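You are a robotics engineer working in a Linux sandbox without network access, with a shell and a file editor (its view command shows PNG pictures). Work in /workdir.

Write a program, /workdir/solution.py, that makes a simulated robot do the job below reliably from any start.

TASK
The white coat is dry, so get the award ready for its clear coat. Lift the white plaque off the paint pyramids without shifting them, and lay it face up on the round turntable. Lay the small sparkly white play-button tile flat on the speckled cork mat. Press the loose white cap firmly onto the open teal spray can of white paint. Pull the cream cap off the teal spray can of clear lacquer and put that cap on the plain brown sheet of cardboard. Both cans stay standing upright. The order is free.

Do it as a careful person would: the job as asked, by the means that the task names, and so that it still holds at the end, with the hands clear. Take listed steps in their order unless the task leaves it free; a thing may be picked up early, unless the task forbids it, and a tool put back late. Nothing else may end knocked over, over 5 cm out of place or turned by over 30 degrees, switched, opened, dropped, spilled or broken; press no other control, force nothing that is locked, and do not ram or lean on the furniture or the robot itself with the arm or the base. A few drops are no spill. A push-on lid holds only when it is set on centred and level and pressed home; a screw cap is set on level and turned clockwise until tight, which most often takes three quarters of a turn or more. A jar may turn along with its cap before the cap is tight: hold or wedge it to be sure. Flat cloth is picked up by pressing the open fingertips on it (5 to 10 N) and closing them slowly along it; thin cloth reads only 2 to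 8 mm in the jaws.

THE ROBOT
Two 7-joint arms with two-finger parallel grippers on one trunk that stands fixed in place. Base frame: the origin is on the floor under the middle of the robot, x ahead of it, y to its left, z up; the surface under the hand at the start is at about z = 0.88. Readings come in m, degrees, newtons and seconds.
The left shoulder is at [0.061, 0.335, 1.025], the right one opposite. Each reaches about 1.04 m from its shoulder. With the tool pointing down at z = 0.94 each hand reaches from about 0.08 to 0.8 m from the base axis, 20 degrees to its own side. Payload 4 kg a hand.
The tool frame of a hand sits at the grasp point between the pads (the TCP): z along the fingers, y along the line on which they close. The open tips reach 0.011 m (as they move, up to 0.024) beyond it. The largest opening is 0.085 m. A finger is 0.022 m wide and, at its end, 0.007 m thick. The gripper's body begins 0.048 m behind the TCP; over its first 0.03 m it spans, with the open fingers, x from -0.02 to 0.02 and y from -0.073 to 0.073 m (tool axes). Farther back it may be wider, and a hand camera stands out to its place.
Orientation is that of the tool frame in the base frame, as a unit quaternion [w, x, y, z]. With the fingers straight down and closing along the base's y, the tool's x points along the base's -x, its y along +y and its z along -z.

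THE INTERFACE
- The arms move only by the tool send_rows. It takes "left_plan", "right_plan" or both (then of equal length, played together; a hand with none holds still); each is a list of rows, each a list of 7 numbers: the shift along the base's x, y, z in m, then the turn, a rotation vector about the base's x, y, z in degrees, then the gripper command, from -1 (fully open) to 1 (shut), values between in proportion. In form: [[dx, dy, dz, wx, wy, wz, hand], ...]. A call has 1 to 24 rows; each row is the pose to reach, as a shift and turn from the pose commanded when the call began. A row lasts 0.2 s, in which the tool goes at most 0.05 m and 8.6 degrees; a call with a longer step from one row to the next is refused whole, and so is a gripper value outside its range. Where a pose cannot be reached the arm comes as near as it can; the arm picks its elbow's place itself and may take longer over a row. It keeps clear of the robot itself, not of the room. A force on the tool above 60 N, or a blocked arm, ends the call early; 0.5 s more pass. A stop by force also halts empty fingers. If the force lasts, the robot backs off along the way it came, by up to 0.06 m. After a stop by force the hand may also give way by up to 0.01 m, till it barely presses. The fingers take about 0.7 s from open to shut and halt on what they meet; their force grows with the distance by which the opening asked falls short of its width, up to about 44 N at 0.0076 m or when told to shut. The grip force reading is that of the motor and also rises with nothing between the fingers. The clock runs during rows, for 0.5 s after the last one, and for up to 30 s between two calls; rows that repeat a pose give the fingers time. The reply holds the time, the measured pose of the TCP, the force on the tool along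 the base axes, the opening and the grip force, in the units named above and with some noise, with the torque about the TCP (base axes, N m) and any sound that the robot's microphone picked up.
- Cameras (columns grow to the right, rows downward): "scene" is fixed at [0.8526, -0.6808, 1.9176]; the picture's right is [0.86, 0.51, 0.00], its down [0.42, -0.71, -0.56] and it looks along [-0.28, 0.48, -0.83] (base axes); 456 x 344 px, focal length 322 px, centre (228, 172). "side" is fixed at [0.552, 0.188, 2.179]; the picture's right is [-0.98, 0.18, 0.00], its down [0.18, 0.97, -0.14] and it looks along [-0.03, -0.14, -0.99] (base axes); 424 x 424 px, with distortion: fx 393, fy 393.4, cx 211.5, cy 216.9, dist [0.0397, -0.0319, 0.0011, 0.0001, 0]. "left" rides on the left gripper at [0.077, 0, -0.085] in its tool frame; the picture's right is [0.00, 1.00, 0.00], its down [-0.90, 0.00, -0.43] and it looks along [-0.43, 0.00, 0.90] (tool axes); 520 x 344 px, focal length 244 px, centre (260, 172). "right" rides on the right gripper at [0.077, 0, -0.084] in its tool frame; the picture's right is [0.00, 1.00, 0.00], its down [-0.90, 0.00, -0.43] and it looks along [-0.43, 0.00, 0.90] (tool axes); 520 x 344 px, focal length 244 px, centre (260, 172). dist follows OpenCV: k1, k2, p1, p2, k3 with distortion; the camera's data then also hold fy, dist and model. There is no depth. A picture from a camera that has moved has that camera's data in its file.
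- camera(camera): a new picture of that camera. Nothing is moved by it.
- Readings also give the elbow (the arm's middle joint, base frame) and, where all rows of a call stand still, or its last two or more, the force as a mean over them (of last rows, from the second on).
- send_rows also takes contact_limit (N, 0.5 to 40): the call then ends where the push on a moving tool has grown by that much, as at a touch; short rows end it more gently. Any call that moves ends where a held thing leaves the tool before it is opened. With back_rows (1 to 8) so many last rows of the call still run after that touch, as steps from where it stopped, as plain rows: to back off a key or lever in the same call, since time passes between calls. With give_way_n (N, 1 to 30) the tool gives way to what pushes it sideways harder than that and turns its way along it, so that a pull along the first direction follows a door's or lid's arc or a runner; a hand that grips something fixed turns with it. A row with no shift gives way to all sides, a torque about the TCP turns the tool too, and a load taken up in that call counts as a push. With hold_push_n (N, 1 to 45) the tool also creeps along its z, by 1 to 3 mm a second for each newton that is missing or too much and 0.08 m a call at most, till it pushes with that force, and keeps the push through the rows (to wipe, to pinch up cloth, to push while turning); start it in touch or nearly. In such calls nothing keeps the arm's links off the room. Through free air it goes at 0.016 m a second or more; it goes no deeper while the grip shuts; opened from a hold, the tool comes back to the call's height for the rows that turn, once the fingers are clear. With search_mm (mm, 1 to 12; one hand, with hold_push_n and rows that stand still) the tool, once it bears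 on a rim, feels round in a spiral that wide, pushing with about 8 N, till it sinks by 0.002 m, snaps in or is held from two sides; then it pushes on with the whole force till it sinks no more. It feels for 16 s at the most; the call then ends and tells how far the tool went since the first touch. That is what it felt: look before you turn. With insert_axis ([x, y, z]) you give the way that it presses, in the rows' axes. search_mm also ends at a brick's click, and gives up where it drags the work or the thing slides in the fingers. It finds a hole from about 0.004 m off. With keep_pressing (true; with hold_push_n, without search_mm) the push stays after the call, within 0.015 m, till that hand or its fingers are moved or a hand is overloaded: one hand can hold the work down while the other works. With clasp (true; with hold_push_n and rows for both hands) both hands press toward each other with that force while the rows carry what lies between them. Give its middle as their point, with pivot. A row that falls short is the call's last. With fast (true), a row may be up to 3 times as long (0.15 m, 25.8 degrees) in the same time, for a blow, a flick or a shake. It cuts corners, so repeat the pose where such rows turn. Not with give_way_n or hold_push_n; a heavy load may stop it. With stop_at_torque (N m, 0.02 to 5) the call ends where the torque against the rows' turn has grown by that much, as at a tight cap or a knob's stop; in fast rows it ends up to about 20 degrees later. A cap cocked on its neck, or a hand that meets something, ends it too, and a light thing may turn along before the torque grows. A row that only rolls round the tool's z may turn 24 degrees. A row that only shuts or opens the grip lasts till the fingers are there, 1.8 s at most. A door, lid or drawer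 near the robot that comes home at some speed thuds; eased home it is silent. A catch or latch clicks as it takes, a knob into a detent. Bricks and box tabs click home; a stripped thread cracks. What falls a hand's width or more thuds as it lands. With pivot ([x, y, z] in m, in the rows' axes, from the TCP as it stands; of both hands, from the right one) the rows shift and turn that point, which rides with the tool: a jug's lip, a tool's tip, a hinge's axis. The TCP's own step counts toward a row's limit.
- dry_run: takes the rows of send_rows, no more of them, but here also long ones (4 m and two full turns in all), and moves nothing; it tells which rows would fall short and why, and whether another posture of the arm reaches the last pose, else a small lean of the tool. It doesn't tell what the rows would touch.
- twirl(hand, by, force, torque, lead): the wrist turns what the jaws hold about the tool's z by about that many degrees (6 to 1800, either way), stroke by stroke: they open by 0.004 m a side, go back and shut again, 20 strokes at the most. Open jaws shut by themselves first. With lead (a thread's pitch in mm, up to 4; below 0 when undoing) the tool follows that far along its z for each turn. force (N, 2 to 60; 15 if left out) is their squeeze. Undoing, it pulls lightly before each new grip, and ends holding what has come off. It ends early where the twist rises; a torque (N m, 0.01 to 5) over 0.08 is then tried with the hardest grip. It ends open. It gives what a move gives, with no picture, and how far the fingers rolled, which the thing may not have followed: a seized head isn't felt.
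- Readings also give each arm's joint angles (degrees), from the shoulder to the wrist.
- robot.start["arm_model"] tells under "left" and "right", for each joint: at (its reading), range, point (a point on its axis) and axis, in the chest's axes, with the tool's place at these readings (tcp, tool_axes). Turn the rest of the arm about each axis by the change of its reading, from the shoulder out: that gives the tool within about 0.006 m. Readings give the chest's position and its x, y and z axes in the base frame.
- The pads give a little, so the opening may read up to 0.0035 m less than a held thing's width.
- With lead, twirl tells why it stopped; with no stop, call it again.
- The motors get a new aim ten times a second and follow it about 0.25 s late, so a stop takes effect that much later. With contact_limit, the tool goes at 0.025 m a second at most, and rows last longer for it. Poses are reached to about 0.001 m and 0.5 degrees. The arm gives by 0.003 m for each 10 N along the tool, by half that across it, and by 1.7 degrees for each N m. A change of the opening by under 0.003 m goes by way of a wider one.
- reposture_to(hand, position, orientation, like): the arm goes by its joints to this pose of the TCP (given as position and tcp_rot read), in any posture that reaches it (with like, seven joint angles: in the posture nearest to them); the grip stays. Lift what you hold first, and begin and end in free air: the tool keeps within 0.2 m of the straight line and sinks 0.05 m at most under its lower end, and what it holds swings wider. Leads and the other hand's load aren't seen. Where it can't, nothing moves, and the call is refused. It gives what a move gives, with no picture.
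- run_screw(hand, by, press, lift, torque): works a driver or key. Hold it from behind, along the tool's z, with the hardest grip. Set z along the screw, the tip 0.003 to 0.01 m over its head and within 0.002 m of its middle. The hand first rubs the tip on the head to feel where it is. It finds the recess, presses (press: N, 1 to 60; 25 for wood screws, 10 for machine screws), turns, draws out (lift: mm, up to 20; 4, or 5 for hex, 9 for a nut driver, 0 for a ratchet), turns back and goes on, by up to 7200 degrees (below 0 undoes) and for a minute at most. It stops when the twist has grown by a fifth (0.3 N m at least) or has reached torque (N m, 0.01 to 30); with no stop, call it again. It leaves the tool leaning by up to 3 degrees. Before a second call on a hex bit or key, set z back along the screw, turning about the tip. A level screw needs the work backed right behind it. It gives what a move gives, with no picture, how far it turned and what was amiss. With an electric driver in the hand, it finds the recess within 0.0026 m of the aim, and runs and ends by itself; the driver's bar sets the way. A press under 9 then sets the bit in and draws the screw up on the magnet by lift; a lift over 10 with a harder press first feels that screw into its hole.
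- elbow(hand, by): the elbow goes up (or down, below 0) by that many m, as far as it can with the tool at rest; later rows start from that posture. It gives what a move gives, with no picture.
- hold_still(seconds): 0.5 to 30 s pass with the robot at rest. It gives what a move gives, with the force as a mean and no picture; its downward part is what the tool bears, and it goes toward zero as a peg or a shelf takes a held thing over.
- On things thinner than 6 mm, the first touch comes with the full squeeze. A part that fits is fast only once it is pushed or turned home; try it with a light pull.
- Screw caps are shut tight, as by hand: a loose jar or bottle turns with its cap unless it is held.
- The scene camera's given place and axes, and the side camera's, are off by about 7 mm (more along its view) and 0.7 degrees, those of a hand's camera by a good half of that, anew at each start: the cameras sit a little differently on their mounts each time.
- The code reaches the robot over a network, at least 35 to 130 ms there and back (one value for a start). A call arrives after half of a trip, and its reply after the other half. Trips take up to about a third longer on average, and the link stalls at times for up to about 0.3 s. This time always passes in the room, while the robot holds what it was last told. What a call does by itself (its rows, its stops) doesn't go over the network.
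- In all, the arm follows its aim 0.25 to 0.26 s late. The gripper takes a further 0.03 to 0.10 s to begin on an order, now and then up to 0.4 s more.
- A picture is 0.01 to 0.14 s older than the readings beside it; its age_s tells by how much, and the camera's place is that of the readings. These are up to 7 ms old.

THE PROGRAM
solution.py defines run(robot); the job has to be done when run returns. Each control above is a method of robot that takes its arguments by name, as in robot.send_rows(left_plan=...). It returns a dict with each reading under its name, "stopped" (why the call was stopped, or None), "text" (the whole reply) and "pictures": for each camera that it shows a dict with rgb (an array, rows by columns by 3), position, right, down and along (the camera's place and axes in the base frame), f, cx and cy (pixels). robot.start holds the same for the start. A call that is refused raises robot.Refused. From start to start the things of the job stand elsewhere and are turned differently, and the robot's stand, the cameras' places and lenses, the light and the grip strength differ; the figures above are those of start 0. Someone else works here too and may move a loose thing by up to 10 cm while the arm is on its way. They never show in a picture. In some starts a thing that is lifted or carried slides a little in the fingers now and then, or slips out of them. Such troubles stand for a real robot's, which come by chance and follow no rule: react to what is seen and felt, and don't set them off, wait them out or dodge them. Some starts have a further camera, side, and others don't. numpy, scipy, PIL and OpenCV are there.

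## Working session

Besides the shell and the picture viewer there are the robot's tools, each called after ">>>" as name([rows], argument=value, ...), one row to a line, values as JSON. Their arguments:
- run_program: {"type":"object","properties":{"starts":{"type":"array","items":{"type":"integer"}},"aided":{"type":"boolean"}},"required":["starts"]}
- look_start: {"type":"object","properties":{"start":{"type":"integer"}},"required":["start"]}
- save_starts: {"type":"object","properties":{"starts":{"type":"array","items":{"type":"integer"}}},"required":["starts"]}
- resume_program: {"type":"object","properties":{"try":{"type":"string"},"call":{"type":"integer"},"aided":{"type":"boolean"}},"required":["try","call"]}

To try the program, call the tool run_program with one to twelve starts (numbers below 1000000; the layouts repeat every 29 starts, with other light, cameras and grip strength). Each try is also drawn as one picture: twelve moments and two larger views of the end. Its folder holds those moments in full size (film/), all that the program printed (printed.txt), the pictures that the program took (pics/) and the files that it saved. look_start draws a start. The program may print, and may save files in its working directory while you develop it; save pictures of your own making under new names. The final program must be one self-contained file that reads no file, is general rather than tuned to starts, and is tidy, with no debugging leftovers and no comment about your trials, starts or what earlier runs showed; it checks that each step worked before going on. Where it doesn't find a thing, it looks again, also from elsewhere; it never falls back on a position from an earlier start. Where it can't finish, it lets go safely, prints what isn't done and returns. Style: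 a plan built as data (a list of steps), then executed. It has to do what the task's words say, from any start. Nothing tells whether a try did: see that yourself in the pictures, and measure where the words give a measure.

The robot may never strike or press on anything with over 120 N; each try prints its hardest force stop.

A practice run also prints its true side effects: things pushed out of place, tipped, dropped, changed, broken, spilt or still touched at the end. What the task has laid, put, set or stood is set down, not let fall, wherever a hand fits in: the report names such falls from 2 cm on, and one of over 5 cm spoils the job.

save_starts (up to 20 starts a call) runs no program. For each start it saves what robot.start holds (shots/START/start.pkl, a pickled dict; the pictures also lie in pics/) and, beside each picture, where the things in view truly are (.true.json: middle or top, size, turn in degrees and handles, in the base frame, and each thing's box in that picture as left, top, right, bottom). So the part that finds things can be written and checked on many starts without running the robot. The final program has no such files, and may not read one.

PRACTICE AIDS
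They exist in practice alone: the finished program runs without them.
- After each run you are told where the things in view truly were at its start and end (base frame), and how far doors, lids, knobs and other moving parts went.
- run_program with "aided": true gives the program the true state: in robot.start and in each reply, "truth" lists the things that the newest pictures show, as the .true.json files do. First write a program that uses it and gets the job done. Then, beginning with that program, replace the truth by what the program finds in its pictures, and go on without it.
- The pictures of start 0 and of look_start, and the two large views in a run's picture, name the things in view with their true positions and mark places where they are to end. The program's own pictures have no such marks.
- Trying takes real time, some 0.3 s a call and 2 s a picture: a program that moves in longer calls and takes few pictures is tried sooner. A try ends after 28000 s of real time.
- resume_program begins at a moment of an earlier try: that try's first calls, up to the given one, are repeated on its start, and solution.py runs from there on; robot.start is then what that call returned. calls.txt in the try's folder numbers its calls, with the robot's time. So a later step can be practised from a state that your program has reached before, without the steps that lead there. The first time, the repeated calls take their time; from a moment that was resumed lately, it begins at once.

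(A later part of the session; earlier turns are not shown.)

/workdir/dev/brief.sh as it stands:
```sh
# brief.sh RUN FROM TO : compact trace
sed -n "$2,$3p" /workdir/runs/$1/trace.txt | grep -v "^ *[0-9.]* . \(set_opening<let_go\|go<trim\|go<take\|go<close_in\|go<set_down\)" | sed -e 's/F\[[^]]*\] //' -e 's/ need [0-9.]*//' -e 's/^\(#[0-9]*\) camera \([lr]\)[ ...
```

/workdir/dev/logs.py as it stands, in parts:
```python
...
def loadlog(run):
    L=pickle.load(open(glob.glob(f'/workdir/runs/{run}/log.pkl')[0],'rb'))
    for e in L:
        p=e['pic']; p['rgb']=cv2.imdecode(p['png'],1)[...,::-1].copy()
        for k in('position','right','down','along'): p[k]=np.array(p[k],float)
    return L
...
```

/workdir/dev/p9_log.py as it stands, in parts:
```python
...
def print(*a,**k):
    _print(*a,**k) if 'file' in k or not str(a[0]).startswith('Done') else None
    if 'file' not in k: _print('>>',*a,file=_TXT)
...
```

>>> run_program(starts=[1,13,22,24,19,18,67,68,81,84,86], aided=true)

```text
start 1: the program ran to its end; ended at 488 s after 299 calls; force stops 0; side effects: none; picture: runs/017_start1/film.png
truly, at the start (base frame, m): painted plaque middle [0.539, 0.027, 0.936], turned -90.0 degrees; turntable top [0.41, -0.2, 0.909], turned -90.0 degrees; opal play button middle [0.374, 0.151, 0.883], turned 101.0 degrees; cork mat top [0.411, 0.504, 0.885], turned 0.0 degrees; white paint spray can middle [0.618, 0.269, 0.97], turned -99.0 degrees; lacquer spray can middle [0.668, -0.277, 0.97], turned -1.0 degrees; cardboard scrap middle [0.489, -0.617, 0.881], turned -70.0 degrees; spray can cap middle [0.39, 0.25, 0.905], turned -90.0 degrees; turntable plate middle [0.41, -0.2, 0.902], turned to 0.0 degrees (shut 0.0, open 360.0); paint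 pyramid middle [0.493, -0.035, 0.903], turned -79.0 degrees; paint pyramid middle [0.476, 0.07, 0.903], turned -91.0 degrees; white paint nozzle middle [0.618, 0.269, 1.072], slid to -0.0 (shut 0.0, open 0.003); paint pyramid middle [0.617, -0.034, 0.903], turned -82.0 degrees; spray can cap middle [0.668, -0.277, 1.061], turned -1.0 degrees; used tape loop middle [0.571, -0.234, 0.888], turned -95.0 degrees; paint pyramid middle [0.598, 0.08, 0.903], turned -52.0 degrees
truly, at the end (base frame, m): painted plaque middle [0.41, -0.2, 0.918], turned -90.0 degrees; turntable top [0.41, -0.2, 0.909], turned -90.0 degrees; opal play button middle [0.411, 0.507, 0.888], turned 116.0 degrees; cork mat top [0.411, 0.504, 0.885], turned 0.0 degrees; white paint spray can middle [0.618, 0.269, 0.97], turned -99.0 degrees; lacquer spray can middle [0.667, -0.278, 0.97], turned -2.0 degrees; cardboard scrap middle [0.489, -0.617, 0.881], turned -70.0 degrees; spray can cap middle [0.49, -0.619, 0.906], turned 5.0 degrees; cork mat middle [0.411, 0.504, 0.882], turned 2.0 degrees; mixing cup middle [0.575, 0.615, 0.908], turned -90.0 degrees
truly, parts that move: turntable plate turns from 0 (shut) to 360 (open) degrees: 0 at the start, 0 to 0.3 on the way, 0.2 at the end; white paint nozzle slides from 0 (shut) to 3 (open) mm: -0 at the start, -0 to -0 on the way, -0 at the end; glue gun trigger slides from 0 (shut) to 10 (open) mm: -0 at the start, -0 to -0 on the way, -0 at the end; lacquer nozzle slides from 0 (shut) to 3 (open) mm: -0 at the start, -0 to -0 on the way, -0 at the end
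MODE upside
STAGED

start 13: the program ran to its end; ended at 360 s after 229 calls; force stops 0; side effects: none; picture: runs/017_start13/film.png
truly, at the start (base frame, m): painted plaque middle [0.539, 0.027, 0.936], turned -90.0 degrees; turntable top [0.41, -0.2, 0.909], turned -90.0 degrees; opal play button middle [0.37, 0.122, 0.883], turned 24.0 degrees; cork mat top [0.47, 0.46, 0.885], turned -92.0 degrees; white paint spray can middle [0.719, 0.221, 0.97], turned 113.0 degrees; lacquer spray can middle [0.67, -0.343, 0.97], turned -157.0 degrees; cardboard scrap middle [0.399, -0.553, 0.881], turned 109.0 degrees; spray can cap middle [0.39, 0.25, 0.905], turned -90.0 degrees; turntable plate middle [0.41, -0.2, 0.902], turned to 0.0 degrees (shut 0.0, open 360.0); paint pyramid middle [0.493, -0.035, 0.903], turned -79.0 degrees; paint pyramid middle [0.476, 0.07, 0.903], turned -91.0 degrees; paint pyramid middle [0.617, -0.034, 0.903], turned -82.0 degrees; paint pyramid middle [0.598, 0.08, 0.903], turned -52.0 degrees; used tape loop middle [0.571, -0.234, 0.888], turned -95.0 degrees; white paint nozzle middle [0.719, 0.221, 1.072], slid to -0.0 (shut 0.0, open 0.003); spray can cap middle [0.67, -0.343, 1.061], turned -157.0 degrees
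truly, at the end (base frame, m): painted plaque middle [0.409, -0.201, 0.918], turned -90.0 degrees; turntable top [0.41, -0.2, 0.909], turned -90.0 degrees; opal play button middle [0.47, 0.459, 0.888], turned 24.0 degrees; cork mat top [0.47, 0.46, 0.885], turned -92.0 degrees; white paint spray can middle [0.719, 0.221, 0.97], turned 113.0 degrees; lacquer spray can middle [0.669, -0.344, 0.97], turned -158.0 degrees; cardboard scrap middle [0.399, -0.553, 0.881], turned 109.0 degrees; spray can cap middle [0.398, -0.551, 0.906], turned -169.0 degrees; cork mat middle [0.47, 0.46, 0.882], turned -90.0 degrees; mixing cup middle [0.575, 0.615, 0.908], turned -90.0 degrees
truly, parts that move: turntable plate turns from 0 (shut) to 360 (open) degrees: 0 at the start, -0.4 to 0 on the way, -0.4 at the end; white paint nozzle slides from 0 (shut) to 3 (open) mm: -0 at the start, -0 to -0 on the way, -0 at the end; glue gun switch slides from 0 (shut) to 8 (open) mm: 0 at the start, 0 to 0 on the way, 0 at the end; lacquer nozzle slides from 0 (shut) to 3 (open) mm: -0 at the start, -0 to -0 on the way, -0 at the end
MODE upside
Trouble: the white cap has slipped from the fingers.
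Trouble: the cream cap has slid far in the fingers.

start 22: the program ran to its end; ended at 407 s after 264 calls; force stops 0; side effects: none; picture: runs/017_start22/film.png
truly, at the start (base frame, m): painted plaque middle [0.539, 0.027, 0.936], turned -90.0 degrees; turntable top [0.41, -0.2, 0.909], turned -90.0 degrees; opal play button middle [0.332, 0.15, 0.883], turned 123.0 degrees; cork mat top [0.367, 0.54, 0.885], turned 100.0 degrees; white paint spray can middle [0.57, 0.37, 0.97], turned 38.0 degrees; lacquer spray can middle [0.643, -0.372, 0.97], turned -38.0 degrees; cardboard scrap middle [0.522, -0.537, 0.881], turned 9.0 degrees; turntable plate middle [0.41, -0.2, 0.902], turned to 0.0 degrees (shut 0.0, open 360.0); spray can cap middle [0.39, 0.25, 0.905], turned -90.0 degrees; paint pyramid middle [0.493, -0.035, 0.903], turned -79.0 degrees; white paint nozzle middle [0.57, 0.37, 1.072], slid to -0.0 (shut 0.0, open 0.003); paint pyramid middle [0.476, 0.07, 0.903], turned -91.0 degrees; paint pyramid middle [0.617, -0.034, 0.903], turned -82.0 degrees; used tape loop middle [0.571, -0.233, 0.888], turned -95.0 degrees; paint pyramid middle [0.598, 0.08, 0.903], turned -52.0 degrees; spray can cap middle [0.643, -0.372, 1.061], turned -38.0 degrees
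truly, at the end (base frame, m): painted plaque middle [0.41, -0.2, 0.918], turned -135.0 degrees; turntable top [0.41, -0.2, 0.909], turned -89.0 degrees; opal play button middle [0.366, 0.54, 0.888], turned 128.0 degrees; cork mat top [0.367, 0.54, 0.885], turned 100.0 degrees; white paint spray can middle [0.568, 0.37, 0.97], turned 39.0 degrees; lacquer spray can middle [0.643, -0.372, 0.97], turned -38.0 degrees; cardboard scrap middle [0.522, -0.537, 0.881], turned 9.0 degrees; cork mat middle [0.367, 0.54, 0.882], turned 102.0 degrees; spray can cap middle [0.525, -0.537, 0.906], turned -2.0 degrees; spray can cap middle [0.568, 0.37, 1.061], turned -87.0 degrees; mixing cup middle [0.575, 0.615, 0.908], turned -90.0 degrees; spray can cap middle [0.335, -1.0, 1.061], turned -75.0 degrees
truly, parts that move: turntable plate turns from 0 (shut) to 360 (open) degrees: 0 at the start, 0 to 1.1 on the way, 1 at the end; white paint nozzle slides from 0 (shut) to 3 (open) mm: -0 at the start, -0 to -0 on the way, -0 at the end; glue gun trigger slides from 0 (shut) to 10 (open) mm: -0 at the start, -0 to -0 on the way, -0 at the end; lacquer nozzle slides from 0 (shut) to 3 (open) mm: -0 at the start, -0 to -0 on the way, -0 at the end
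MODE moved
SHIFT white can [0.023 0.087 0.   ]
SHIFT mat [-0.073 -0.056  0.   ]
SHIFT turntable [ 0.063 -0.043  0.   ]
SHIFT cardboard [0.025 0.095 0.   ]
SHIFT lacquer can [-0.061  0.077  0.   ]
SHIFT tile [0.076 0.015 0.   ]
SHIFT white cap [0.078 0.054 0.   ]
STAGED
Trouble: the tile has slipped from the fingers.
Trouble: the plaque has slid far in the fingers.

start 24: the program ran to its end; ended at 328 s after 225 calls; force stops 0; side effects: none; picture: runs/017_start24/film.png
truly, at the start (base frame, m): painted plaque middle [0.439, 0.077, 0.936], turned -90.0 degrees; turntable top [0.31, -0.15, 0.909], turned -90.0 degrees; opal play button middle [0.289, 0.177, 0.883], turned 88.0 degrees; cork mat top [0.274, 0.587, 0.885], turned -101.0 degrees; white paint spray can middle [0.611, 0.389, 0.97], turned -92.0 degrees; lacquer spray can middle [0.615, -0.495, 0.97], turned -168.0 degrees; cardboard scrap middle [0.389, -0.602, 0.881], turned -10.0 degrees; spray can cap middle [0.29, 0.3, 0.905], turned -90.0 degrees; white paint nozzle middle [0.611, 0.389, 1.072], slid to -0.0 (shut 0.0, open 0.003); paint pyramid middle [0.517, 0.016, 0.903], turned -82.0 degrees; paint pyramid middle [0.393, 0.015, 0.903], turned -79.0 degrees; paint pyramid middle [0.376, 0.12, 0.903], turned -91.0 degrees; used tape loop middle [0.471, -0.184, 0.888], turned -95.0 degrees; turntable plate middle [0.31, -0.15, 0.902], turned to 0.0 degrees (shut 0.0, open 360.0); paint pyramid middle [0.498, 0.13, 0.903], turned -52.0 degrees; cork mat middle [0.274, 0.587, 0.882], turned -99.0 degrees
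truly, at the end (base frame, m): painted plaque middle [0.311, -0.149, 0.918], turned -90.0 degrees; turntable top [0.31, -0.15, 0.909], turned -90.0 degrees; opal play button middle [0.273, 0.588, 0.888], turned 139.0 degrees; cork mat top [0.274, 0.587, 0.885], turned -101.0 degrees; white paint spray can middle [0.611, 0.389, 0.97], turned -93.0 degrees; lacquer spray can middle [0.617, -0.494, 0.97], turned -167.0 degrees; cardboard scrap middle [0.389, -0.602, 0.881], turned -10.0 degrees; spray can cap middle [0.39, -0.603, 0.906], turned -125.0 degrees; cork mat middle [0.274, 0.587, 0.882], turned -99.0 degrees; mixing cup middle [0.475, 0.665, 0.908], turned -90.0 degrees; spray can cap middle [0.235, -0.95, 1.061], turned -75.0 degrees; spray can cap middle [0.611, 0.389, 1.061], turned 43.0 degrees; grey primer spray can middle [0.235, -0.95, 0.97], turned -75.0 degrees; resin mould middle [0.49, 0.825, 0.888], turned -90.0 degrees; hot glue gun middle [0.625, 0.715, 0.949], turned 180.0 degrees
truly, parts that move: white paint nozzle slides from 0 (shut) to 3 (open) mm: -0 at the start, -0 to -0 on the way, -0 at the end; turntable plate turns from 0 (shut) to 360 (open) degrees: 0 at the start, 0 to 0.2 on the way, 0.2 at the end; glue gun switch slides from 0 (shut) to 8 (open) mm: 0 at the start, 0 to 0 on the way, 0 at the end; glue gun trigger slides from 0 (shut) to 10 (open) mm: -0 at the start, -0 to -0 on the way, -0 at the end; lacquer nozzle slides from 0 (shut) to 3 (open) mm: -0 at the start, -0 to -0 on the way, -0 at the end
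MODE moved
SHIFT white can [ 0.046 -0.062  0.   ]
SHIFT mat [0.06  0.061 0.   ]
SHIFT turntable [-0.098  0.003  0.   ]
SHIFT cardboard [ 0.096 -0.023  0.   ]
SHIFT lacquer can [0.01  0.097 0.   ]
SHIFT tile [-0.068  0.023  0.   ]
SHIFT white cap [ 0.066 -0.064  0.   ]
STAGED

start 19: the program ran to its end; ended at 412 s after 290 calls; force stops 0; side effects: none; picture: runs/017_start19/film.png
truly, at the start (base frame, m): painted plaque middle [0.539, -0.023, 0.936], turned -90.0 degrees; turntable top [0.41, -0.25, 0.909], turned -90.0 degrees; opal play button middle [0.34, 0.091, 0.883], turned 51.0 degrees; cork mat top [0.396, 0.403, 0.885], turned 94.0 degrees; white paint spray can middle [0.68, 0.203, 0.97], turned -172.0 degrees; lacquer spray can middle [0.604, -0.55, 0.97], turned -127.0 degrees; cardboard scrap middle [0.395, -0.631, 0.881], turned 166.0 degrees; spray can cap middle [0.39, 0.2, 0.905], turned -90.0 degrees; paint pyramid middle [0.476, 0.02, 0.903], turned -91.0 degrees; white paint nozzle middle [0.68, 0.203, 1.072], slid to -0.0 (shut 0.0, open 0.003); turntable plate middle [0.41, -0.25, 0.902], turned to 0.0 degrees (shut 0.0, open 360.0); paint pyramid middle [0.493, -0.085, 0.903], turned -79.0 degrees; paint pyramid middle [0.598, 0.03, 0.903], turned -52.0 degrees; cork mat middle [0.396, 0.403, 0.882], turned 95.0 degrees; paint pyramid middle [0.617, -0.084, 0.903], turned -82.0 degrees; used tape loop middle [0.571, -0.283, 0.888], turned -95.0 degrees
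truly, at the end (base frame, m): painted plaque middle [0.41, -0.252, 0.918], turned -135.0 degrees; turntable top [0.41, -0.25, 0.909], turned -90.0 degrees; opal play button middle [0.394, 0.404, 0.888], turned -138.0 degrees; cork mat top [0.396, 0.403, 0.885], turned 94.0 degrees; white paint spray can middle [0.68, 0.203, 0.97], turned -172.0 degrees; lacquer spray can middle [0.608, -0.549, 0.97], turned -126.0 degrees; cardboard scrap middle [0.395, -0.631, 0.881], turned 166.0 degrees; spray can cap middle [0.395, -0.631, 0.906], turned -145.0 degrees; cork mat middle [0.396, 0.403, 0.882], turned 95.0 degrees; mixing cup middle [0.575, 0.565, 0.908], turned -90.0 degrees
truly, parts that move: white paint nozzle slides from 0 (shut) to 3 (open) mm: -0 at the start, -0 to -0 on the way, -0 at the end; turntable plate turns from 0 (shut) to 360 (open) degrees: 0 at the start, -0.3 to 0 on the way, -0.3 at the end; glue gun switch slides from 0 (shut) to 8 (open) mm: 0 at the start, 0 to 0 on the way, 0 at the end; lacquer nozzle slides from 0 (shut) to 3 (open) mm: -0 at the start, -0 to -0 on the way, -0 at the end
MODE moved
SHIFT white can [-0.072 -0.022  0.   ]
SHIFT mat [0.082 0.021 0.   ]
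SHIFT turntable [ 0.075 -0.034  0.   ]
SHIFT cardboard [-0.02  0.07  0.  ]
SHIFT lacquer can [-0.071 -0.035  0.   ]
SHIFT tile [-0.075 -0.059  0.   ]
SHIFT white cap [0.002 0.087 0.   ]
STAGED
Trouble: the right hand was stopped: stopped in row 1 (right hand): the arm was blocked (forearm on something outside); the commanded pose is now the measured one.

start 18: the program ran to its end; ended at 550 s after 364 calls; force stops 0; side effects: none; picture: runs/017_start18/film.png
truly, at the start (base frame, m): painted plaque middle [0.539, -0.023, 0.936], turned -90.0 degrees; turntable top [0.41, -0.25, 0.909], turned -90.0 degrees; opal play button middle [0.366, 0.109, 0.883], turned -1.0 degrees; cork mat top [0.383, 0.414, 0.885], turned -158.0 degrees; white paint spray can middle [0.546, 0.148, 0.97], turned 67.0 degrees; lacquer spray can middle [0.668, -0.575, 0.97], turned -24.0 degrees; cardboard scrap middle [0.373, -0.569, 0.881], turned 58.0 degrees; white paint nozzle middle [0.546, 0.148, 1.072], slid to -0.0 (shut 0.0, open 0.003); turntable plate middle [0.41, -0.25, 0.902], turned to 0.0 degrees (shut 0.0, open 360.0); spray can cap middle [0.39, 0.2, 0.905], turned -90.0 degrees; paint pyramid middle [0.476, 0.02, 0.903], turned -91.0 degrees; paint pyramid middle [0.493, -0.085, 0.903], turned -79.0 degrees; used tape loop middle [0.571, -0.283, 0.888], turned -95.0 degrees; paint pyramid middle [0.598, 0.03, 0.903], turned -52.0 degrees; paint pyramid middle [0.617, -0.084, 0.903], turned -82.0 degrees; cork mat middle [0.383, 0.414, 0.882], turned -156.0 degrees
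truly, at the end (base frame, m): painted plaque middle [0.412, -0.249, 0.918], turned -90.0 degrees; turntable top [0.41, -0.25, 0.909], turned -90.0 degrees; opal play button middle [0.383, 0.414, 0.888], turned 0.0 degrees; cork mat top [0.383, 0.414, 0.885], turned -158.0 degrees; white paint spray can middle [0.545, 0.149, 0.97], turned 67.0 degrees; lacquer spray can middle [0.669, -0.576, 0.97], turned -26.0 degrees; cardboard scrap middle [0.373, -0.569, 0.881], turned 58.0 degrees; spray can cap middle [0.375, -0.567, 0.906], turned 26.0 degrees; cork mat middle [0.383, 0.414, 0.882], turned -156.0 degrees; lacquer nozzle middle [0.669, -0.576, 1.072], slid to -0.0 (shut 0.0, open 0.003); mixing cup middle [0.575, 0.565, 0.908], turned -90.0 degrees
truly, parts that move: white paint nozzle slides from 0 (shut) to 3 (open) mm: -0 at the start, -0 to -0 on the way, -0 at the end; turntable plate turns from 0 (shut) to 360 (open) degrees: 0 at the start, 0 to 0.3 on the way, 0.3 at the end; glue gun switch slides from 0 (shut) to 8 (open) mm: 0 at the start, 0 to 0 on the way, 0 at the end; glue gun trigger slides from 0 (shut) to 10 (open) mm: -0 at the start, -0 to -0 on the way, -0 at the end; lacquer nozzle slides from 0 (shut) to 3 (open) mm: -0 at the start, -0 to -0 on the way, -0 at the end
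MODE moved
SHIFT white can [0.082 0.009 0.   ]
SHIFT mat [0.07  0.024 0.   ]
SHIFT turntable [-0.069 -0.024  0.   ]
SHIFT cardboard [-0.045 -0.07   0.   ]
SHIFT lacquer can [-0.099  0.001  0.   ]
SHIFT tile [-0.03  -0.075  0.   ]
SHIFT white cap [0.087 0.034 0.   ]
STAGED
Trouble: the white cap has slipped from the fingers.
Trouble: the tile has slipped from the fingers.
Trouble: the tile has slipped from the fingers.

start 67: the program ran to its end; ended at 394 s after 260 calls; force stops 0; side effects: none; picture: runs/017_start67/film.png
truly, at the start (base frame, m): painted plaque middle [0.439, -0.023, 0.936], turned -90.0 degrees; turntable top [0.31, -0.25, 0.909], turned -90.0 degrees; opal play button middle [0.264, 0.076, 0.883], turned -19.0 degrees; cork mat top [0.297, 0.496, 0.885], turned 165.0 degrees; white paint spray can middle [0.541, 0.322, 0.97], turned -37.0 degrees; lacquer spray can middle [0.668, -0.545, 0.97], turned -171.0 degrees; cardboard scrap middle [0.339, -0.596, 0.881], turned 175.0 degrees; spray can cap middle [0.29, 0.2, 0.905], turned -90.0 degrees; turntable plate middle [0.31, -0.25, 0.902], turned to 0.0 degrees (shut 0.0, open 360.0); white paint nozzle middle [0.541, 0.322, 1.072], slid to -0.0 (shut 0.0, open 0.003); paint pyramid middle [0.393, -0.085, 0.903], turned -79.0 degrees; paint pyramid middle [0.376, 0.02, 0.903], turned -91.0 degrees; paint pyramid middle [0.498, 0.03, 0.903], turned -52.0 degrees; paint pyramid middle [0.517, -0.084, 0.903], turned -82.0 degrees; used tape loop middle [0.471, -0.284, 0.888], turned -95.0 degrees
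truly, at the end (base frame, m): painted plaque middle [0.31, -0.25, 0.918], turned -90.0 degrees; turntable top [0.31, -0.25, 0.909], turned -90.0 degrees; opal play button middle [0.295, 0.497, 0.888], turned -19.0 degrees; cork mat top [0.297, 0.496, 0.885], turned 165.0 degrees; white paint spray can middle [0.541, 0.322, 0.97], turned -38.0 degrees; lacquer spray can middle [0.669, -0.546, 0.97], turned -176.0 degrees; cardboard scrap middle [0.339, -0.596, 0.881], turned 175.0 degrees; spray can cap middle [0.34, -0.596, 0.906], turned 175.0 degrees; cork mat middle [0.297, 0.496, 0.882], turned 166.0 degrees; mixing cup middle [0.475, 0.565, 0.908], turned -90.0 degrees; white paint nozzle middle [0.541, 0.322, 1.072], slid to -0.0 (shut 0.0, open 0.003); spray can cap middle [0.541, 0.322, 1.061], turned -88.0 degrees; resin mould middle [0.49, 0.725, 0.888], turned -90.0 degrees; lid middle [0.65, 0.735, 1.008], turned -80.0 degrees; hot glue gun middle [0.625, 0.615, 0.949], turned 180.0 degrees
truly, parts that move: turntable plate turns from 0 (shut) to 360 (open) degrees: 0 at the start, 0 to 0.1 on the way, 0.1 at the end; white paint nozzle slides from 0 (shut) to 3 (open) mm: -0 at the start, -0 to -0 on the way, -0 at the end; glue gun switch slides from 0 (shut) to 8 (open) mm: 0 at the start, 0 to 0 on the way, 0 at the end; glue gun trigger slides from 0 (shut) to 10 (open) mm: -0 at the start, -0 to -0 on the way, -0 at the end; lacquer nozzle slides from 0 (shut) to 3 (open) mm: -0 at the start, -0 to -0 on the way, -0 at the end
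MODE none
STAGED
Trouble: the white cap has slipped from the fingers.

start 68: the program ran to its end; ended at 313 s after 227 calls; force stops 0; side effects: none; picture: runs/017_start68/film.png
truly, at the start (base frame, m): painted plaque middle [0.489, -0.023, 0.936], turned -90.0 degrees; turntable top [0.36, -0.25, 0.909], turned -90.0 degrees; opal play button middle [0.33, 0.092, 0.883], turned 114.0 degrees; cork mat top [0.347, 0.389, 0.885], turned 5.0 degrees; white paint spray can middle [0.538, 0.161, 0.97], turned -158.0 degrees; lacquer spray can middle [0.605, -0.595, 0.97], turned -138.0 degrees; cardboard scrap middle [0.33, -0.523, 0.881], turned 39.0 degrees; white paint nozzle middle [0.538, 0.161, 1.072], slid to -0.0 (shut 0.0, open 0.003); turntable plate middle [0.36, -0.25, 0.902], turned to 0.0 degrees (shut 0.0, open 360.0); paint pyramid middle [0.426, 0.02, 0.903], turned -91.0 degrees; spray can cap middle [0.34, 0.2, 0.905], turned -90.0 degrees; used tape loop middle [0.521, -0.283, 0.888], turned -95.0 degrees; paint pyramid middle [0.443, -0.085, 0.903], turned -79.0 degrees; paint pyramid middle [0.548, 0.03, 0.903], turned -52.0 degrees; paint pyramid middle [0.567, -0.084, 0.903], turned -82.0 degrees; spray can cap middle [0.605, -0.595, 1.061], turned -138.0 degrees
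truly, at the end (base frame, m): painted plaque middle [0.361, -0.25, 0.918], turned -90.0 degrees; turntable top [0.36, -0.25, 0.909], turned -90.0 degrees; opal play button middle [0.348, 0.389, 0.888], turned 114.0 degrees; cork mat top [0.347, 0.389, 0.885], turned 5.0 degrees; white paint spray can middle [0.538, 0.161, 0.97], turned -158.0 degrees; lacquer spray can middle [0.606, -0.597, 0.97], turned -138.0 degrees; cardboard scrap middle [0.33, -0.523, 0.881], turned 39.0 degrees; spray can cap middle [0.332, -0.522, 0.906], turned -168.0 degrees; mixing cup middle [0.525, 0.565, 0.908], turned -90.0 degrees; cork mat middle [0.347, 0.389, 0.882], turned 6.0 degrees; resin mould middle [0.54, 0.725, 0.888], turned -90.0 degrees
truly, parts that move: white paint nozzle slides from 0 (shut) to 3 (open) mm: -0 at the start, -0 to -0 on the way, -0 at the end; turntable plate turns from 0 (shut) to 360 (open) degrees: 0 at the start, 0 to 0.3 on the way, 0.3 at the end; glue gun switch slides from 0 (shut) to 8 (open) mm: 0 at the start, 0 to 0 on the way, 0 at the end; lacquer nozzle slides from 0 (shut) to 3 (open) mm: -0 at the start, -0 to -0 on the way, -0 at the end
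MODE none
STAGED

start 81: the program ran to its end; ended at 314 s after 223 calls; force stops 0; side effects: none; picture: runs/017_start81/film.png
truly, at the start (base frame, m): painted plaque middle [0.489, -0.073, 0.936], turned -90.0 degrees; turntable top [0.36, -0.3, 0.909], turned -90.0 degrees; opal play button middle [0.3, 0.06, 0.883], turned -11.0 degrees; cork mat top [0.42, 0.36, 0.885], turned -92.0 degrees; white paint spray can middle [0.604, 0.137, 0.97], turned 52.0 degrees; lacquer spray can middle [0.596, -0.597, 0.97], turned -134.0 degrees; cardboard scrap middle [0.322, -0.624, 0.881], turned 59.0 degrees; white paint nozzle middle [0.604, 0.137, 1.072], slid to -0.0 (shut 0.0, open 0.003); spray can cap middle [0.34, 0.15, 0.905], turned -90.0 degrees; paint pyramid middle [0.426, -0.03, 0.903], turned -91.0 degrees; turntable plate middle [0.36, -0.3, 0.902], turned to 0.0 degrees (shut 0.0, open 360.0); paint pyramid middle [0.548, -0.02, 0.903], turned -52.0 degrees; paint pyramid middle [0.443, -0.135, 0.903], turned -79.0 degrees; cork mat middle [0.42, 0.36, 0.882], turned -90.0 degrees; paint pyramid middle [0.567, -0.134, 0.903], turned -82.0 degrees; used tape loop middle [0.521, -0.334, 0.888], turned -95.0 degrees
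truly, at the end (base frame, m): painted plaque middle [0.36, -0.3, 0.918], turned -90.0 degrees; turntable top [0.36, -0.3, 0.909], turned -90.0 degrees; opal play button middle [0.419, 0.36, 0.888], turned -11.0 degrees; cork mat top [0.42, 0.36, 0.885], turned -92.0 degrees; white paint spray can middle [0.602, 0.138, 0.97], turned 51.0 degrees; lacquer spray can middle [0.598, -0.597, 0.97], turned -134.0 degrees; cardboard scrap middle [0.322, -0.624, 0.881], turned 59.0 degrees; spray can cap middle [0.324, -0.623, 0.906], turned -162.0 degrees; lacquer nozzle middle [0.598, -0.597, 1.072], slid to -0.0 (shut 0.0, open 0.003); mixing cup middle [0.525, 0.515, 0.908], turned -90.0 degrees; resin mould middle [0.54, 0.675, 0.888], turned -90.0 degrees; cork mat middle [0.42, 0.36, 0.882], turned -90.0 degrees; turntable plate middle [0.36, -0.3, 0.902], turned to -0.1 degrees (shut 0.0, open 360.0)
truly, parts that move: white paint nozzle slides from 0 (shut) to 3 (open) mm: -0 at the start, -0 to -0 on the way, -0 at the end; turntable plate turns from 0 (shut) to 360 (open) degrees: 0 at the start, -0.1 to 0 on the way, -0.1 at the end; glue gun switch slides from 0 (shut) to 8 (open) mm: 0 at the start, 0 to 0 on the way, 0 at the end; glue gun trigger slides from 0 (shut) to 10 (open) mm: -0 at the start, -0 to -0 on the way, -0 at the end; lacquer nozzle slides from 0 (shut) to 3 (open) mm: -0 at the start, -0 to -0 on the way, -0 at the end
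MODE none
STAGED

start 84: the program ran to its end; ended at 333 s after 228 calls; force stops 0; side effects: none; picture: runs/017_start84/film.png
truly, at the start (base frame, m): painted plaque middle [0.589, -0.023, 0.936], turned -90.0 degrees; turntable top [0.46, -0.25, 0.909], turned -90.0 degrees; opal play button middle [0.426, 0.1, 0.883], turned 60.0 degrees; cork mat top [0.483, 0.364, 0.885], turned 175.0 degrees; white paint spray can middle [0.72, 0.208, 0.97], turned -171.0 degrees; lacquer spray can middle [0.651, -0.625, 0.97], turned -36.0 degrees; cardboard scrap middle [0.463, -0.677, 0.881], turned -5.0 degrees; spray can cap middle [0.44, 0.2, 0.905], turned -90.0 degrees; turntable plate middle [0.46, -0.25, 0.902], turned to 0.0 degrees (shut 0.0, open 360.0); paint pyramid middle [0.526, 0.02, 0.903], turned -91.0 degrees; paint pyramid middle [0.543, -0.085, 0.903], turned -79.0 degrees; white paint nozzle middle [0.72, 0.208, 1.072], slid to -0.0 (shut 0.0, open 0.003); cork mat middle [0.483, 0.364, 0.882], turned 177.0 degrees; used tape loop middle [0.621, -0.284, 0.888], turned -95.0 degrees; paint pyramid middle [0.648, 0.03, 0.903], turned -52.0 degrees
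truly, at the end (base frame, m): painted plaque middle [0.458, -0.251, 0.918], turned -90.0 degrees; turntable top [0.46, -0.25, 0.909], turned -90.0 degrees; opal play button middle [0.481, 0.364, 0.888], turned 94.0 degrees; cork mat top [0.483, 0.364, 0.885], turned 175.0 degrees; white paint spray can middle [0.72, 0.207, 0.97], turned -168.0 degrees; lacquer spray can middle [0.651, -0.626, 0.97], turned -36.0 degrees; cardboard scrap middle [0.463, -0.677, 0.881], turned -5.0 degrees; spray can cap middle [0.464, -0.677, 0.906], turned -33.0 degrees; cork mat middle [0.483, 0.364, 0.882], turned 177.0 degrees; mixing cup middle [0.625, 0.565, 0.908], turned -90.0 degrees
truly, parts that move: turntable plate turns from 0 (shut) to 360 (open) degrees: 0 at the start, -0.1 to 0 on the way, -0.1 at the end; white paint nozzle slides from 0 (shut) to 3 (open) mm: -0 at the start, -0 to -0 on the way, -0 at the end; glue gun switch slides from 0 (shut) to 8 (open) mm: 0 at the start, 0 to 0 on the way, 0 at the end; lacquer nozzle slides from 0 (shut) to 3 (open) mm: -0 at the start, -0 to -0 on the way, -0 at the end
MODE none
STAGED

start 86: the program ran to its end; ended at 354 s after 245 calls; force stops 0; side effects: none; picture: runs/017_start86/film.png
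truly, at the start (base frame, m): painted plaque middle [0.489, -0.073, 0.936], turned -90.0 degrees; turntable top [0.36, -0.3, 0.909], turned -90.0 degrees; opal play button middle [0.262, 0.049, 0.883], turned -13.0 degrees; cork mat top [0.33, 0.459, 0.885], turned 1.0 degrees; white paint spray can middle [0.449, 0.128, 0.97], turned 75.0 degrees; lacquer spray can middle [0.672, -0.626, 0.97], turned -44.0 degrees; cardboard scrap middle [0.428, -0.683, 0.881], turned -106.0 degrees; white paint nozzle middle [0.449, 0.128, 1.072], slid to -0.0 (shut 0.0, open 0.003); spray can cap middle [0.34, 0.15, 0.905], turned -90.0 degrees; paint pyramid middle [0.426, -0.03, 0.903], turned -91.0 degrees; turntable plate middle [0.36, -0.3, 0.902], turned to 0.0 degrees (shut 0.0, open 360.0); paint pyramid middle [0.548, -0.02, 0.903], turned -52.0 degrees; paint pyramid middle [0.443, -0.135, 0.903], turned -79.0 degrees; paint pyramid middle [0.567, -0.134, 0.903], turned -82.0 degrees; used tape loop middle [0.521, -0.334, 0.888], turned -95.0 degrees
truly, at the end (base frame, m): painted plaque middle [0.36, -0.3, 0.918], turned -90.0 degrees; turntable top [0.36, -0.3, 0.909], turned -90.0 degrees; opal play button middle [0.33, 0.46, 0.888], turned -13.0 degrees; cork mat top [0.33, 0.459, 0.885], turned 1.0 degrees; white paint spray can middle [0.449, 0.128, 0.97], turned 75.0 degrees; lacquer spray can middle [0.673, -0.625, 0.97], turned -44.0 degrees; cardboard scrap middle [0.428, -0.683, 0.881], turned -106.0 degrees; spray can cap middle [0.428, -0.685, 0.906], turned -41.0 degrees; cork mat middle [0.33, 0.459, 0.882], turned 3.0 degrees; mixing cup middle [0.525, 0.515, 0.908], turned -90.0 degrees; resin mould middle [0.54, 0.675, 0.888], turned -90.0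 degrees; turntable plate middle [0.36, -0.3, 0.902], turned to 0.0 degrees (shut 0.0, open 360.0)
truly, parts that move: white paint nozzle slides from 0 (shut) to 3 (open) mm: -0 at the start, -0 to -0 on the way, -0 at the end; turntable plate turns from 0 (shut) to 360 (open) degrees: 0 at the start, 0 to 0 on the way, 0 at the end; glue gun switch slides from 0 (shut) to 8 (open) mm: 0 at the start, 0 to 0 on the way, 0 at the end; glue gun trigger slides from 0 (shut) to 10 (open) mm: -0 at the start, -0 to -0 on the way, -0 at the end; lacquer nozzle slides from 0 (shut) to 3 (open) mm: -0 at the start, -0 to -0 on the way, -0 at the end
MODE none
STAGED
Trouble: the left hand did not get where it was sent.
Trouble: the left hand was stopped: stopped in row 4 (left hand): the arm was blocked (forearm on something outside); the commanded pose is now the measured one.
```

```bash
cd /workdir/dev; n=$(grep -n "forearm" ../runs/017_start19/trace.txt | head -1 | cut -d: -f1); sh brief.sh 017_start19 $((n-14)) $((n+8)) 230; echo; n=$(grep -n "did not get" ../runs/017_start86/trace.txt | head -1| cut -d: -f1); sh brief.sh 017_start86 $((n-10)) $((n+14)) 230
```

```text
   = look OK [0.70] moved 0.4 plaque mid [0.4098, -0.2517, 0.9176] yaw -45 lean 0.0 err -0.2,0.3,-0.4 truetilt 0
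 214.1 R go<travel<park<approach n16 p[0.2987, -0.5986, 1.2098] h-45 t15 op0.0853 J[65, 9, 131, 83, -12, 89, 18]  
 217.5 R go<travel<choose<approach n12 p[0.4382, -0.6117, 1.1374] h17 t50 op0.0853 J[78, -13, 141, 98, -44, 68, 97]  
#46 r picture lacquer can
   = look OK [0.64 0.09 0.08] moved 79.5 lacquer can mid [0.6048, -0.5496, 0.983] yaw -0 lean 0.0 err 0.8,0.4,13.0 truetilt 0
 221.6 R go<travel<choose<approach n10 p[0.5413, -0.473, 1.1348] h-52 t50 op0.0853 J[59, 60, 125, 105, -59, 61, 13]  
#47 r picture lacquer can
   = look OK [0.64] moved 1.2 lacquer can mid [0.6044, -0.5507, 0.983] yaw -0 lean 0.0 err 0.4,-0.7,13.0 truetilt 0
#48 r picture lacquer can
   = look OK [0.66] moved 1.7 lacquer can mid [0.6056, -0.5518, 0.983] yaw -0 lean 0.0 err 1.6,-1.8,13.0 truetilt 0
#49 r picture lacquer can
   = look OK [0.63] moved 0.8 lacquer can mid [0.605, -0.5514, 0.983] yaw -0 lean 0.0 err 1.0,-1.4,13.0 truetilt 0
>> Trouble: the right hand was stopped: stopped in row 1 (right hand): the arm was blocked (forearm on something outside); the commanded pose is now the measured one.
 231.4 R go<travel<choose<approach n10 p[0.5449, -0.4748, 1.136] h-53 t50 op0.0853 J[62, 54, 119, 105, -52, 54, 6]  
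#50 r picture lacquer can
   = look OK [0.66] moved 0.9 lacquer can mid [0.6047, -0.5505, 0.983] yaw -0 lean 0.0 err 0.7,-0.5,13.0 truetilt 0
#51 r picture lacquer can
   = look OK [0.66] moved 1.7 lacquer can mid [0.6054, -0.552, 0.983] yaw -0 lean 0.0 err 1.4,-2.0,13.0 truetilt 0

 189.4 L go<travel<choose<approach n3 p[0.552, -0.3812, 1.1405] h-72 t50 op0.0849 J[42, 55, -34, 24, 15, 55, 18]  
#38 l picture lacquer can
   = look OK [0.64] moved 2.4 lacquer can mid [0.5914, -0.4957, 0.983] yaw -0 lean 0.0 err 0.4,-0.7,13.0 truetilt 0
#39 l picture lacquer can
   = look OK [0.68] moved 1.9 lacquer can mid [0.5912, -0.4975, 0.983] yaw -0 lean 0.0 err 0.2,-2.5,13.0 truetilt 0
#40 l picture lacquer can
   = look OK [0.66] moved 0.8 lacquer can mid [0.591, -0.4968, 0.983] yaw -0 lean 0.0 err 0.0,-1.8,13.0 truetilt 0
>> Trouble: the left hand did not get where it was sent.
 200.8 L go<travel<park<make_room n20 p[0.4038, 0.2089, 1.1912] h-3 t40 op0.0849 J[71, -20, 20, 108, 38, 66, -55]  
 203.8 L go<travel<park<make_room n11 p[0.3, 0.6023, 1.2083] h45 t15 op0.0849 J[62, -34, 56, 83, 40, 102, -39]  
 209.6 L go<travel<choose<approach n20 p[0.5185, -0.3038, 1.2107] h-67 t48 op0.0849 J[54, 36, 15, 45, -29, 55, 27]  
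 211.1 L go<travel<choose<approach n3 p[0.5457, -0.386, 1.1338] h-72 t50 op0.0849 J[53, 51, 13, 30, -35, 53, 32]  
#41 l picture lacquer can
   = look OK [0.65] moved 0.9 lacquer can mid [0.5912, -0.4958, 0.983] yaw -0 lean 0.0 err 0.2,-0.8,13.0 truetilt 0
>> Trouble: the left hand was stopped: stopped in row 4 (left hand): the arm was blocked (forearm on something outside); the commanded pose is now the measured one.
 220.5 L go<travel<park<make_room n20 p[0.3773, 0.2815, 1.2051] h7 t35 op0.0849 J[148, 28, 158, 104, -12, 66, 4]  
 222.6 L go<travel<park<make_room n7 p[0.2966, 0.5998, 1.2108] h44 t15 op0.0849 J[91, 5, 150, 82, -6, 87, 15]  
 227.8 L go<travel<choose<approach n20 p[0.5161, -0.3097, 1.2055] h-67 t48 op0.0849 J[72, 45, 71, 45, -75, 71, 40]  
 229.9 L go<travel<choose<approach n3 p[0.5511, -0.3858, 1.1305] h-73 t50 op0.0849 J[62, 57, 64, 30, -83, 66, 41]  
#42 l picture lacquer can
   = look OK [0.65] moved 0.1 lacquer can mid [0.5911, -0.4959, 0.983] yaw -0 lean 0.0 err 0.1,-0.9,13.0 truetilt 0
```

```bash
cd /workdir/runs; n=$(grep -n "forearm" 017_start19/trace.txt | head -1 | cut -d: -f1); sed -n "$((n-12)),$((n+16))p" 017_start19/trace.txt | grep -v "^#\|^   =" | cut -c1-250; echo; n=$(grep -n "did not get" 017_start86/trace.txt | head -1| cut -d: -f1); sed -n "$((n-12)),$((n+26))p" 017_start86/trace.txt | grep -v "^#\|^   =" | cut -c1-250; cd ../dev; python3 - <<'E'
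from logs import *
for r,idx in (('017_start19',[47,48,49,50,51,52]),('017_start86',[38,39,40,41,42,43,44])):
    L=loadlog(r)
    for i in idx:
        e=L[i]; h=e['cam']; print(r,i,e['read'][h+'_position'],'elbow',e['read'][h+'_elbow'],e['read'][h+'_joint angles'])
E
```

```text
 217.5 R go<travel<choose<approach<take<shift_can n12 p[0.4382, -0.6117, 1.1374] h17 t50 F[-0.5, 1.5, 0.0] op0.0853 J[78, -13, 141, 98, -44, 68, 97]  
 221.6 R go<travel<choose<approach<take<shift_can n10 p[0.5413, -0.473, 1.1348] h-52 t50 F[-0.4, -0.3, -0.6] op0.0853 J[59, 60, 125, 105, -59, 61, 13]  
 224.1 R go<close_in<approach<take<shift_can<pull_cap_off n4 p[0.5438, -0.4767, 0.9898] h-52 t78 F[0.4, -0.2, -0.4] op0.0853 J[65, 97, 107, 134, -114, 34, 30]  
 225.6 R go<close_in<approach<take<shift_can<pull_cap_off n1 p[0.57, -0.502, 0.982] h-51 t77 F[-0.5, -0.2, -0.8] op0.0853 J[58, 99, 107, 131, -120, 38, 32]  
 228.2 R go<take<shift_can<pull_cap_off n1 p[0.5762, -0.5024, 0.9812] h-51 t77 F[0.0, 0.4, 0.2] op0.0853 J[58, 96, 105, 130, -123, 35, 35]  stopped in row 1 (right hand): the arm was blocked (forearm on something outside); the commanded pos
>> Trouble: the right hand was stopped: stopped in row 1 (right hand): the arm was blocked (forearm on something outside); the commanded pose is now the measured one.
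 231.4 R go<travel<choose<approach<take<shift_can n10 p[0.5449, -0.4748, 1.136] h-53 t50 F[1.1, -1.2, 0.6] op0.0853 J[62, 54, 119, 105, -52, 54, 6]  
 234.2 R go<close_in<approach<take<shift_can<pull_cap_off n4 p[0.5427, -0.4741, 0.9905] h-51 t78 F[-0.1, -0.1, -0.8] op0.0853 J[66, 94, 104, 135, -118, 30, 34]  
 235.7 R go<close_in<approach<take<shift_can<pull_cap_off n1 p[0.5677, -0.5059, 0.9816] h-51 t78 F[0.0, 1.1, 0.6] op0.0853 J[58, 97, 104, 131, -124, 35, 36]  
 237.0 R go<take<shift_can<pull_cap_off n1 p[0.5772, -0.5164, 0.9794] h-51 t78 F[-1.4, 0.2, 0.1] op0.0853 J[56, 97, 104, 130, -125, 36, 36]  
 240.4 R feel<take<shift_can<pull_cap_off n9 p[0.6086, -0.5407, 0.9707] h-50 t78 F[1.0, -1.1, 0.2] op0.0853 J[51, 96, 102, 126, -132, 35, 40]  stopped in row 9 (right hand): the arm was blocked (forearm on something outside); the commanded pos
 241.6 R go<take<shift_can<pull_cap_off n3 p[0.5753, -0.5131, 0.9776] h-52 t78 F[0.5, 1.1, 0.7] op0.0853 J[57, 95, 101, 131, -129, 32, 39]  
 242.6 R go<withdraw<take<shift_can<pull_cap_off n2 p[0.5468, -0.475, 0.988] h-52 t78 F[-0.1, -1.0, -0.7] op0.0853 J[66, 91, 101, 134, -123, 27, 36]  
 247.7 R go<travel<choose<approach<take<shift_can n16 p[0.5148, -0.5901, 1.1357] h22 t50 F[-0.2, 0.2, 0.0] op0.0853 J[-11, 29, 70, 90, -74, 97, 105]  

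 182.3 R go<travel<park<pull_cap_off n17 p[0.2997, -0.6029, 1.2091] h-45 t15 F[0.2, 0.1, -0.2] op0.0853 J[-52, -3, -1, 81, -1, 86, 5]  
 188.1 L go<travel<choose<approach<take<pull_cap_off n20 p[0.5205, -0.3029, 1.2134] h-66 t48 F[-0.1, 1.0, -0.3] op0.0849 J[37, 40, -33, 40, 15, 55, 8]  
 189.4 L go<travel<choose<approach<take<pull_cap_off n3 p[0.552, -0.3812, 1.1405] h-72 t50 F[-0.6, 0.6, 0.9] op0.0849 J[42, 55, -34, 24, 15, 55, 18]  
 192.2 L go<close_in<approach<take<pull_cap_off n4 p[0.5603, -0.4009, 0.9906] h-72 t77 F[-0.2, -1.3, -0.4] op0.0849 J[25, 68, -52, 69, 21, -12, 30]  
 193.5 L go<close_in<approach<take<pull_cap_off n1 p[0.5727, -0.4434, 0.9841] h-72 t77 F[0.6, 0.2, 0.2] op0.0849 J[30, 73, -53, 57, 23, -7, 30]  
 194.9 L go<take<pull_cap_off n1 p[0.5774, -0.4556, 0.9991] h-72 t78 F[0.2, 0.4, 0.3] op0.0849 J[31, 74, -54, 53, 24, -5, 30]  
>> Trouble: the left hand did not get where it was sent.
 200.8 L go<travel<park<make_room n20 p[0.4038, 0.2089, 1.1912] h-3 t40 F[0.4, -1.0, -0.5] op0.0849 J[71, -20, 20, 108, 38, 66, -55]  
 203.8 L go<travel<park<make_room n11 p[0.3, 0.6023, 1.2083] h45 t15 F[0.0, 0.1, 0.2] op0.0849 J[62, -34, 56, 83, 40, 102, -39]  
 209.6 L go<travel<choose<approach<take<pull_cap_off n20 p[0.5185, -0.3038, 1.2107] h-67 t48 F[0.2, 0.2, -0.7] op0.0849 J[54, 36, 15, 45, -29, 55, 27]  
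 211.1 L go<travel<choose<approach<take<pull_cap_off n3 p[0.5457, -0.386, 1.1338] h-72 t50 F[-0.5, 0.4, 0.2] op0.0849 J[53, 51, 13, 30, -35, 53, 32]  
 214.6 L go<close_in<approach<take<pull_cap_off n4 p[0.5636, -0.3991, 1.007] h-72 t79 F[-0.3, 0.2, -1.3] op0.0849 J[19, 79, -75, 69, -24, -14, 98]  stopped in row 4 (left hand): the arm was blocked (forearm on something outside); the commanded pose
>> Trouble: the left hand was stopped: stopped in row 4 (left hand): the arm was blocked (forearm on something outside); the commanded pose is now the measured one.
 220.5 L go<travel<park<make_room n20 p[0.3773, 0.2815, 1.2051] h7 t35 F[-1.0, 1.5, 0.6] op0.0849 J[148, 28, 158, 104, -12, 66, 4]  
 222.6 L go<travel<park<make_room n7 p[0.2966, 0.5998, 1.2108] h44 t15 F[0.2, 0.5, -0.1] op0.0849 J[91, 5, 150, 82, -6, 87, 15]  
 227.8 L go<travel<choose<approach<take<pull_cap_off n20 p[0.5161, -0.3097, 1.2055] h-67 t48 F[-0.2, 0.0, 0.2] op0.0849 J[72, 45, 71, 45, -75, 71, 40]  
 229.9 L go<travel<choose<approach<take<pull_cap_off n3 p[0.5511, -0.3858, 1.1305] h-73 t50 F[-0.4, 0.6, 0.8] op0.0849 J[62, 57, 64, 30, -83, 66, 41]  
 232.8 L go<close_in<approach<take<pull_cap_off n4 p[0.5592, -0.4007, 0.984] h-72 t78 F[-0.4, 0.3, 0.2] op0.0849 J[70, 66, 49, 72, -144, 54, 114]  
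 234.3 L go<close_in<approach<take<pull_cap_off n1 p[0.5711, -0.44, 0.975] h-73 t78 F[0.3, -1.0, 0.4] op0.0849 J[68, 69, 48, 61, -143, 48, 110]  
 235.6 L go<take<pull_cap_off n1 p[0.5737, -0.4531, 0.973] h-72 t78 F[0.8, -0.1, -0.3] op0.0849 J[67, 71, 47, 57, -142, 45, 109]  
 238.0 L feel<take<pull_cap_off n9 p[0.588, -0.4974, 0.965] h-73 t78 F[-0.1, 0.4, -0.3] op0.0849 J[63, 76, 47, 40, -137, 37, 99]  
 238.8 L go<trim<take<pull_cap_off n1 p[0.588, -0.4976, 0.9654] h-73 t78 F[0.4, 0.1, -0.4] op0.0849 J[63, 76, 47, 40, -137, 36, 99]  
 239.5 L go<trim<take<pull_cap_off n1 p[0.5899, -0.4962, 0.9689] h-73 t78 F[0.2, 0.0, 0.6] op0.0849 J[63, 76, 47, 40, -136, 37, 99]  
 240.7 L set_opening<take<pull_cap_off n2 p[0.5899, -0.4962, 0.9689] h-73 t78 F[-0.2, 0.2, -0.8] op0.0699 J[63, 76, 47, 40, -136, 37, 99]  
 242.4 L set_opening<take<pull_cap_off n2 p[0.5904, -0.4958, 0.9693] h-72 t78 F[1.3, 0.7, 1.7] op0.065 J[63, 76, 47, 40, -136, 37, 99]  
017_start19 47 [0.5413, -0.473, 1.1348] elbow [0.2654, -0.0213, 1.227] [59.1, 60.3, 125.6, 105.8, -59.7, 61.8, 13.1]
017_start19 48 [0.5438, -0.4767, 0.9898] elbow [0.2471, 0.043, 0.9625] [65.0, 97.6, 107.8, 134.3, -114.1, 34.8, 30.1]
017_start19 49 [0.57, -0.502, 0.982] elbow [0.2871, 0.0144, 0.9518] [58.6, 99.1, 107.5, 131.3, -120.3, 38.0, 32.8]
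017_start19 50 [0.5449, -0.4748, 1.136] elbow [0.233, -0.0322, 1.2681] [62.5, 54.0, 119.9, 105.4, -52.7, 54.2, 6.4]
017_start19 51 [0.5427, -0.4741, 0.9905] elbow [0.2415, 0.0464, 0.9868] [66.2, 94.3, 104.6, 135.0, -118.9, 30.8, 34.1]
017_start19 52 [0.5677, -0.5059, 0.9816] elbow [0.2847, 0.0217, 0.9667] [58.9, 97.1, 104.8, 131.9, -124.2, 35.1, 36.3]
017_start86 38 [0.552, -0.3812, 1.1405] elbow [0.3179, 0.1027, 1.2681] [42.6, 55.5, -34.9, 24.9, 15.0, 55.6, 18.4]
017_start86 39 [0.5603, -0.4009, 0.9906] elbow [0.4174, 0.1713, 1.1829] [25.0, 68.9, -52.4, 69.3, 21.5, -12.9, 30.3]
017_start86 40 [0.5727, -0.4434, 0.9841] elbow [0.4106, 0.1332, 1.1512] [30.2, 73.5, -53.6, 57.3, 23.4, -7.2, 30.4]
017_start86 41 [0.5457, -0.386, 1.1338] elbow [0.2629, 0.0709, 1.2872] [53.0, 51.4, 13.1, 30.9, -35.2, 53.8, 32.7]
017_start86 42 [0.5511, -0.3858, 1.1305] elbow [0.2328, 0.0171, 1.2447] [62.8, 57.5, 64.3, 30.3, -83.3, 66.2, 41.6]
017_start86 43 [0.5592, -0.4007, 0.984] elbow [0.1994, -0.0301, 1.1926] [70.0, 66.0, 49.5, 72.3, -144.4, 54.3, 114.9]
017_start86 44 [0.5711, -0.44, 0.975] elbow [0.2144, -0.0366, 1.1648] [68.1, 69.9, 48.3, 61.3, -143.1, 48.1, 110.6]
```

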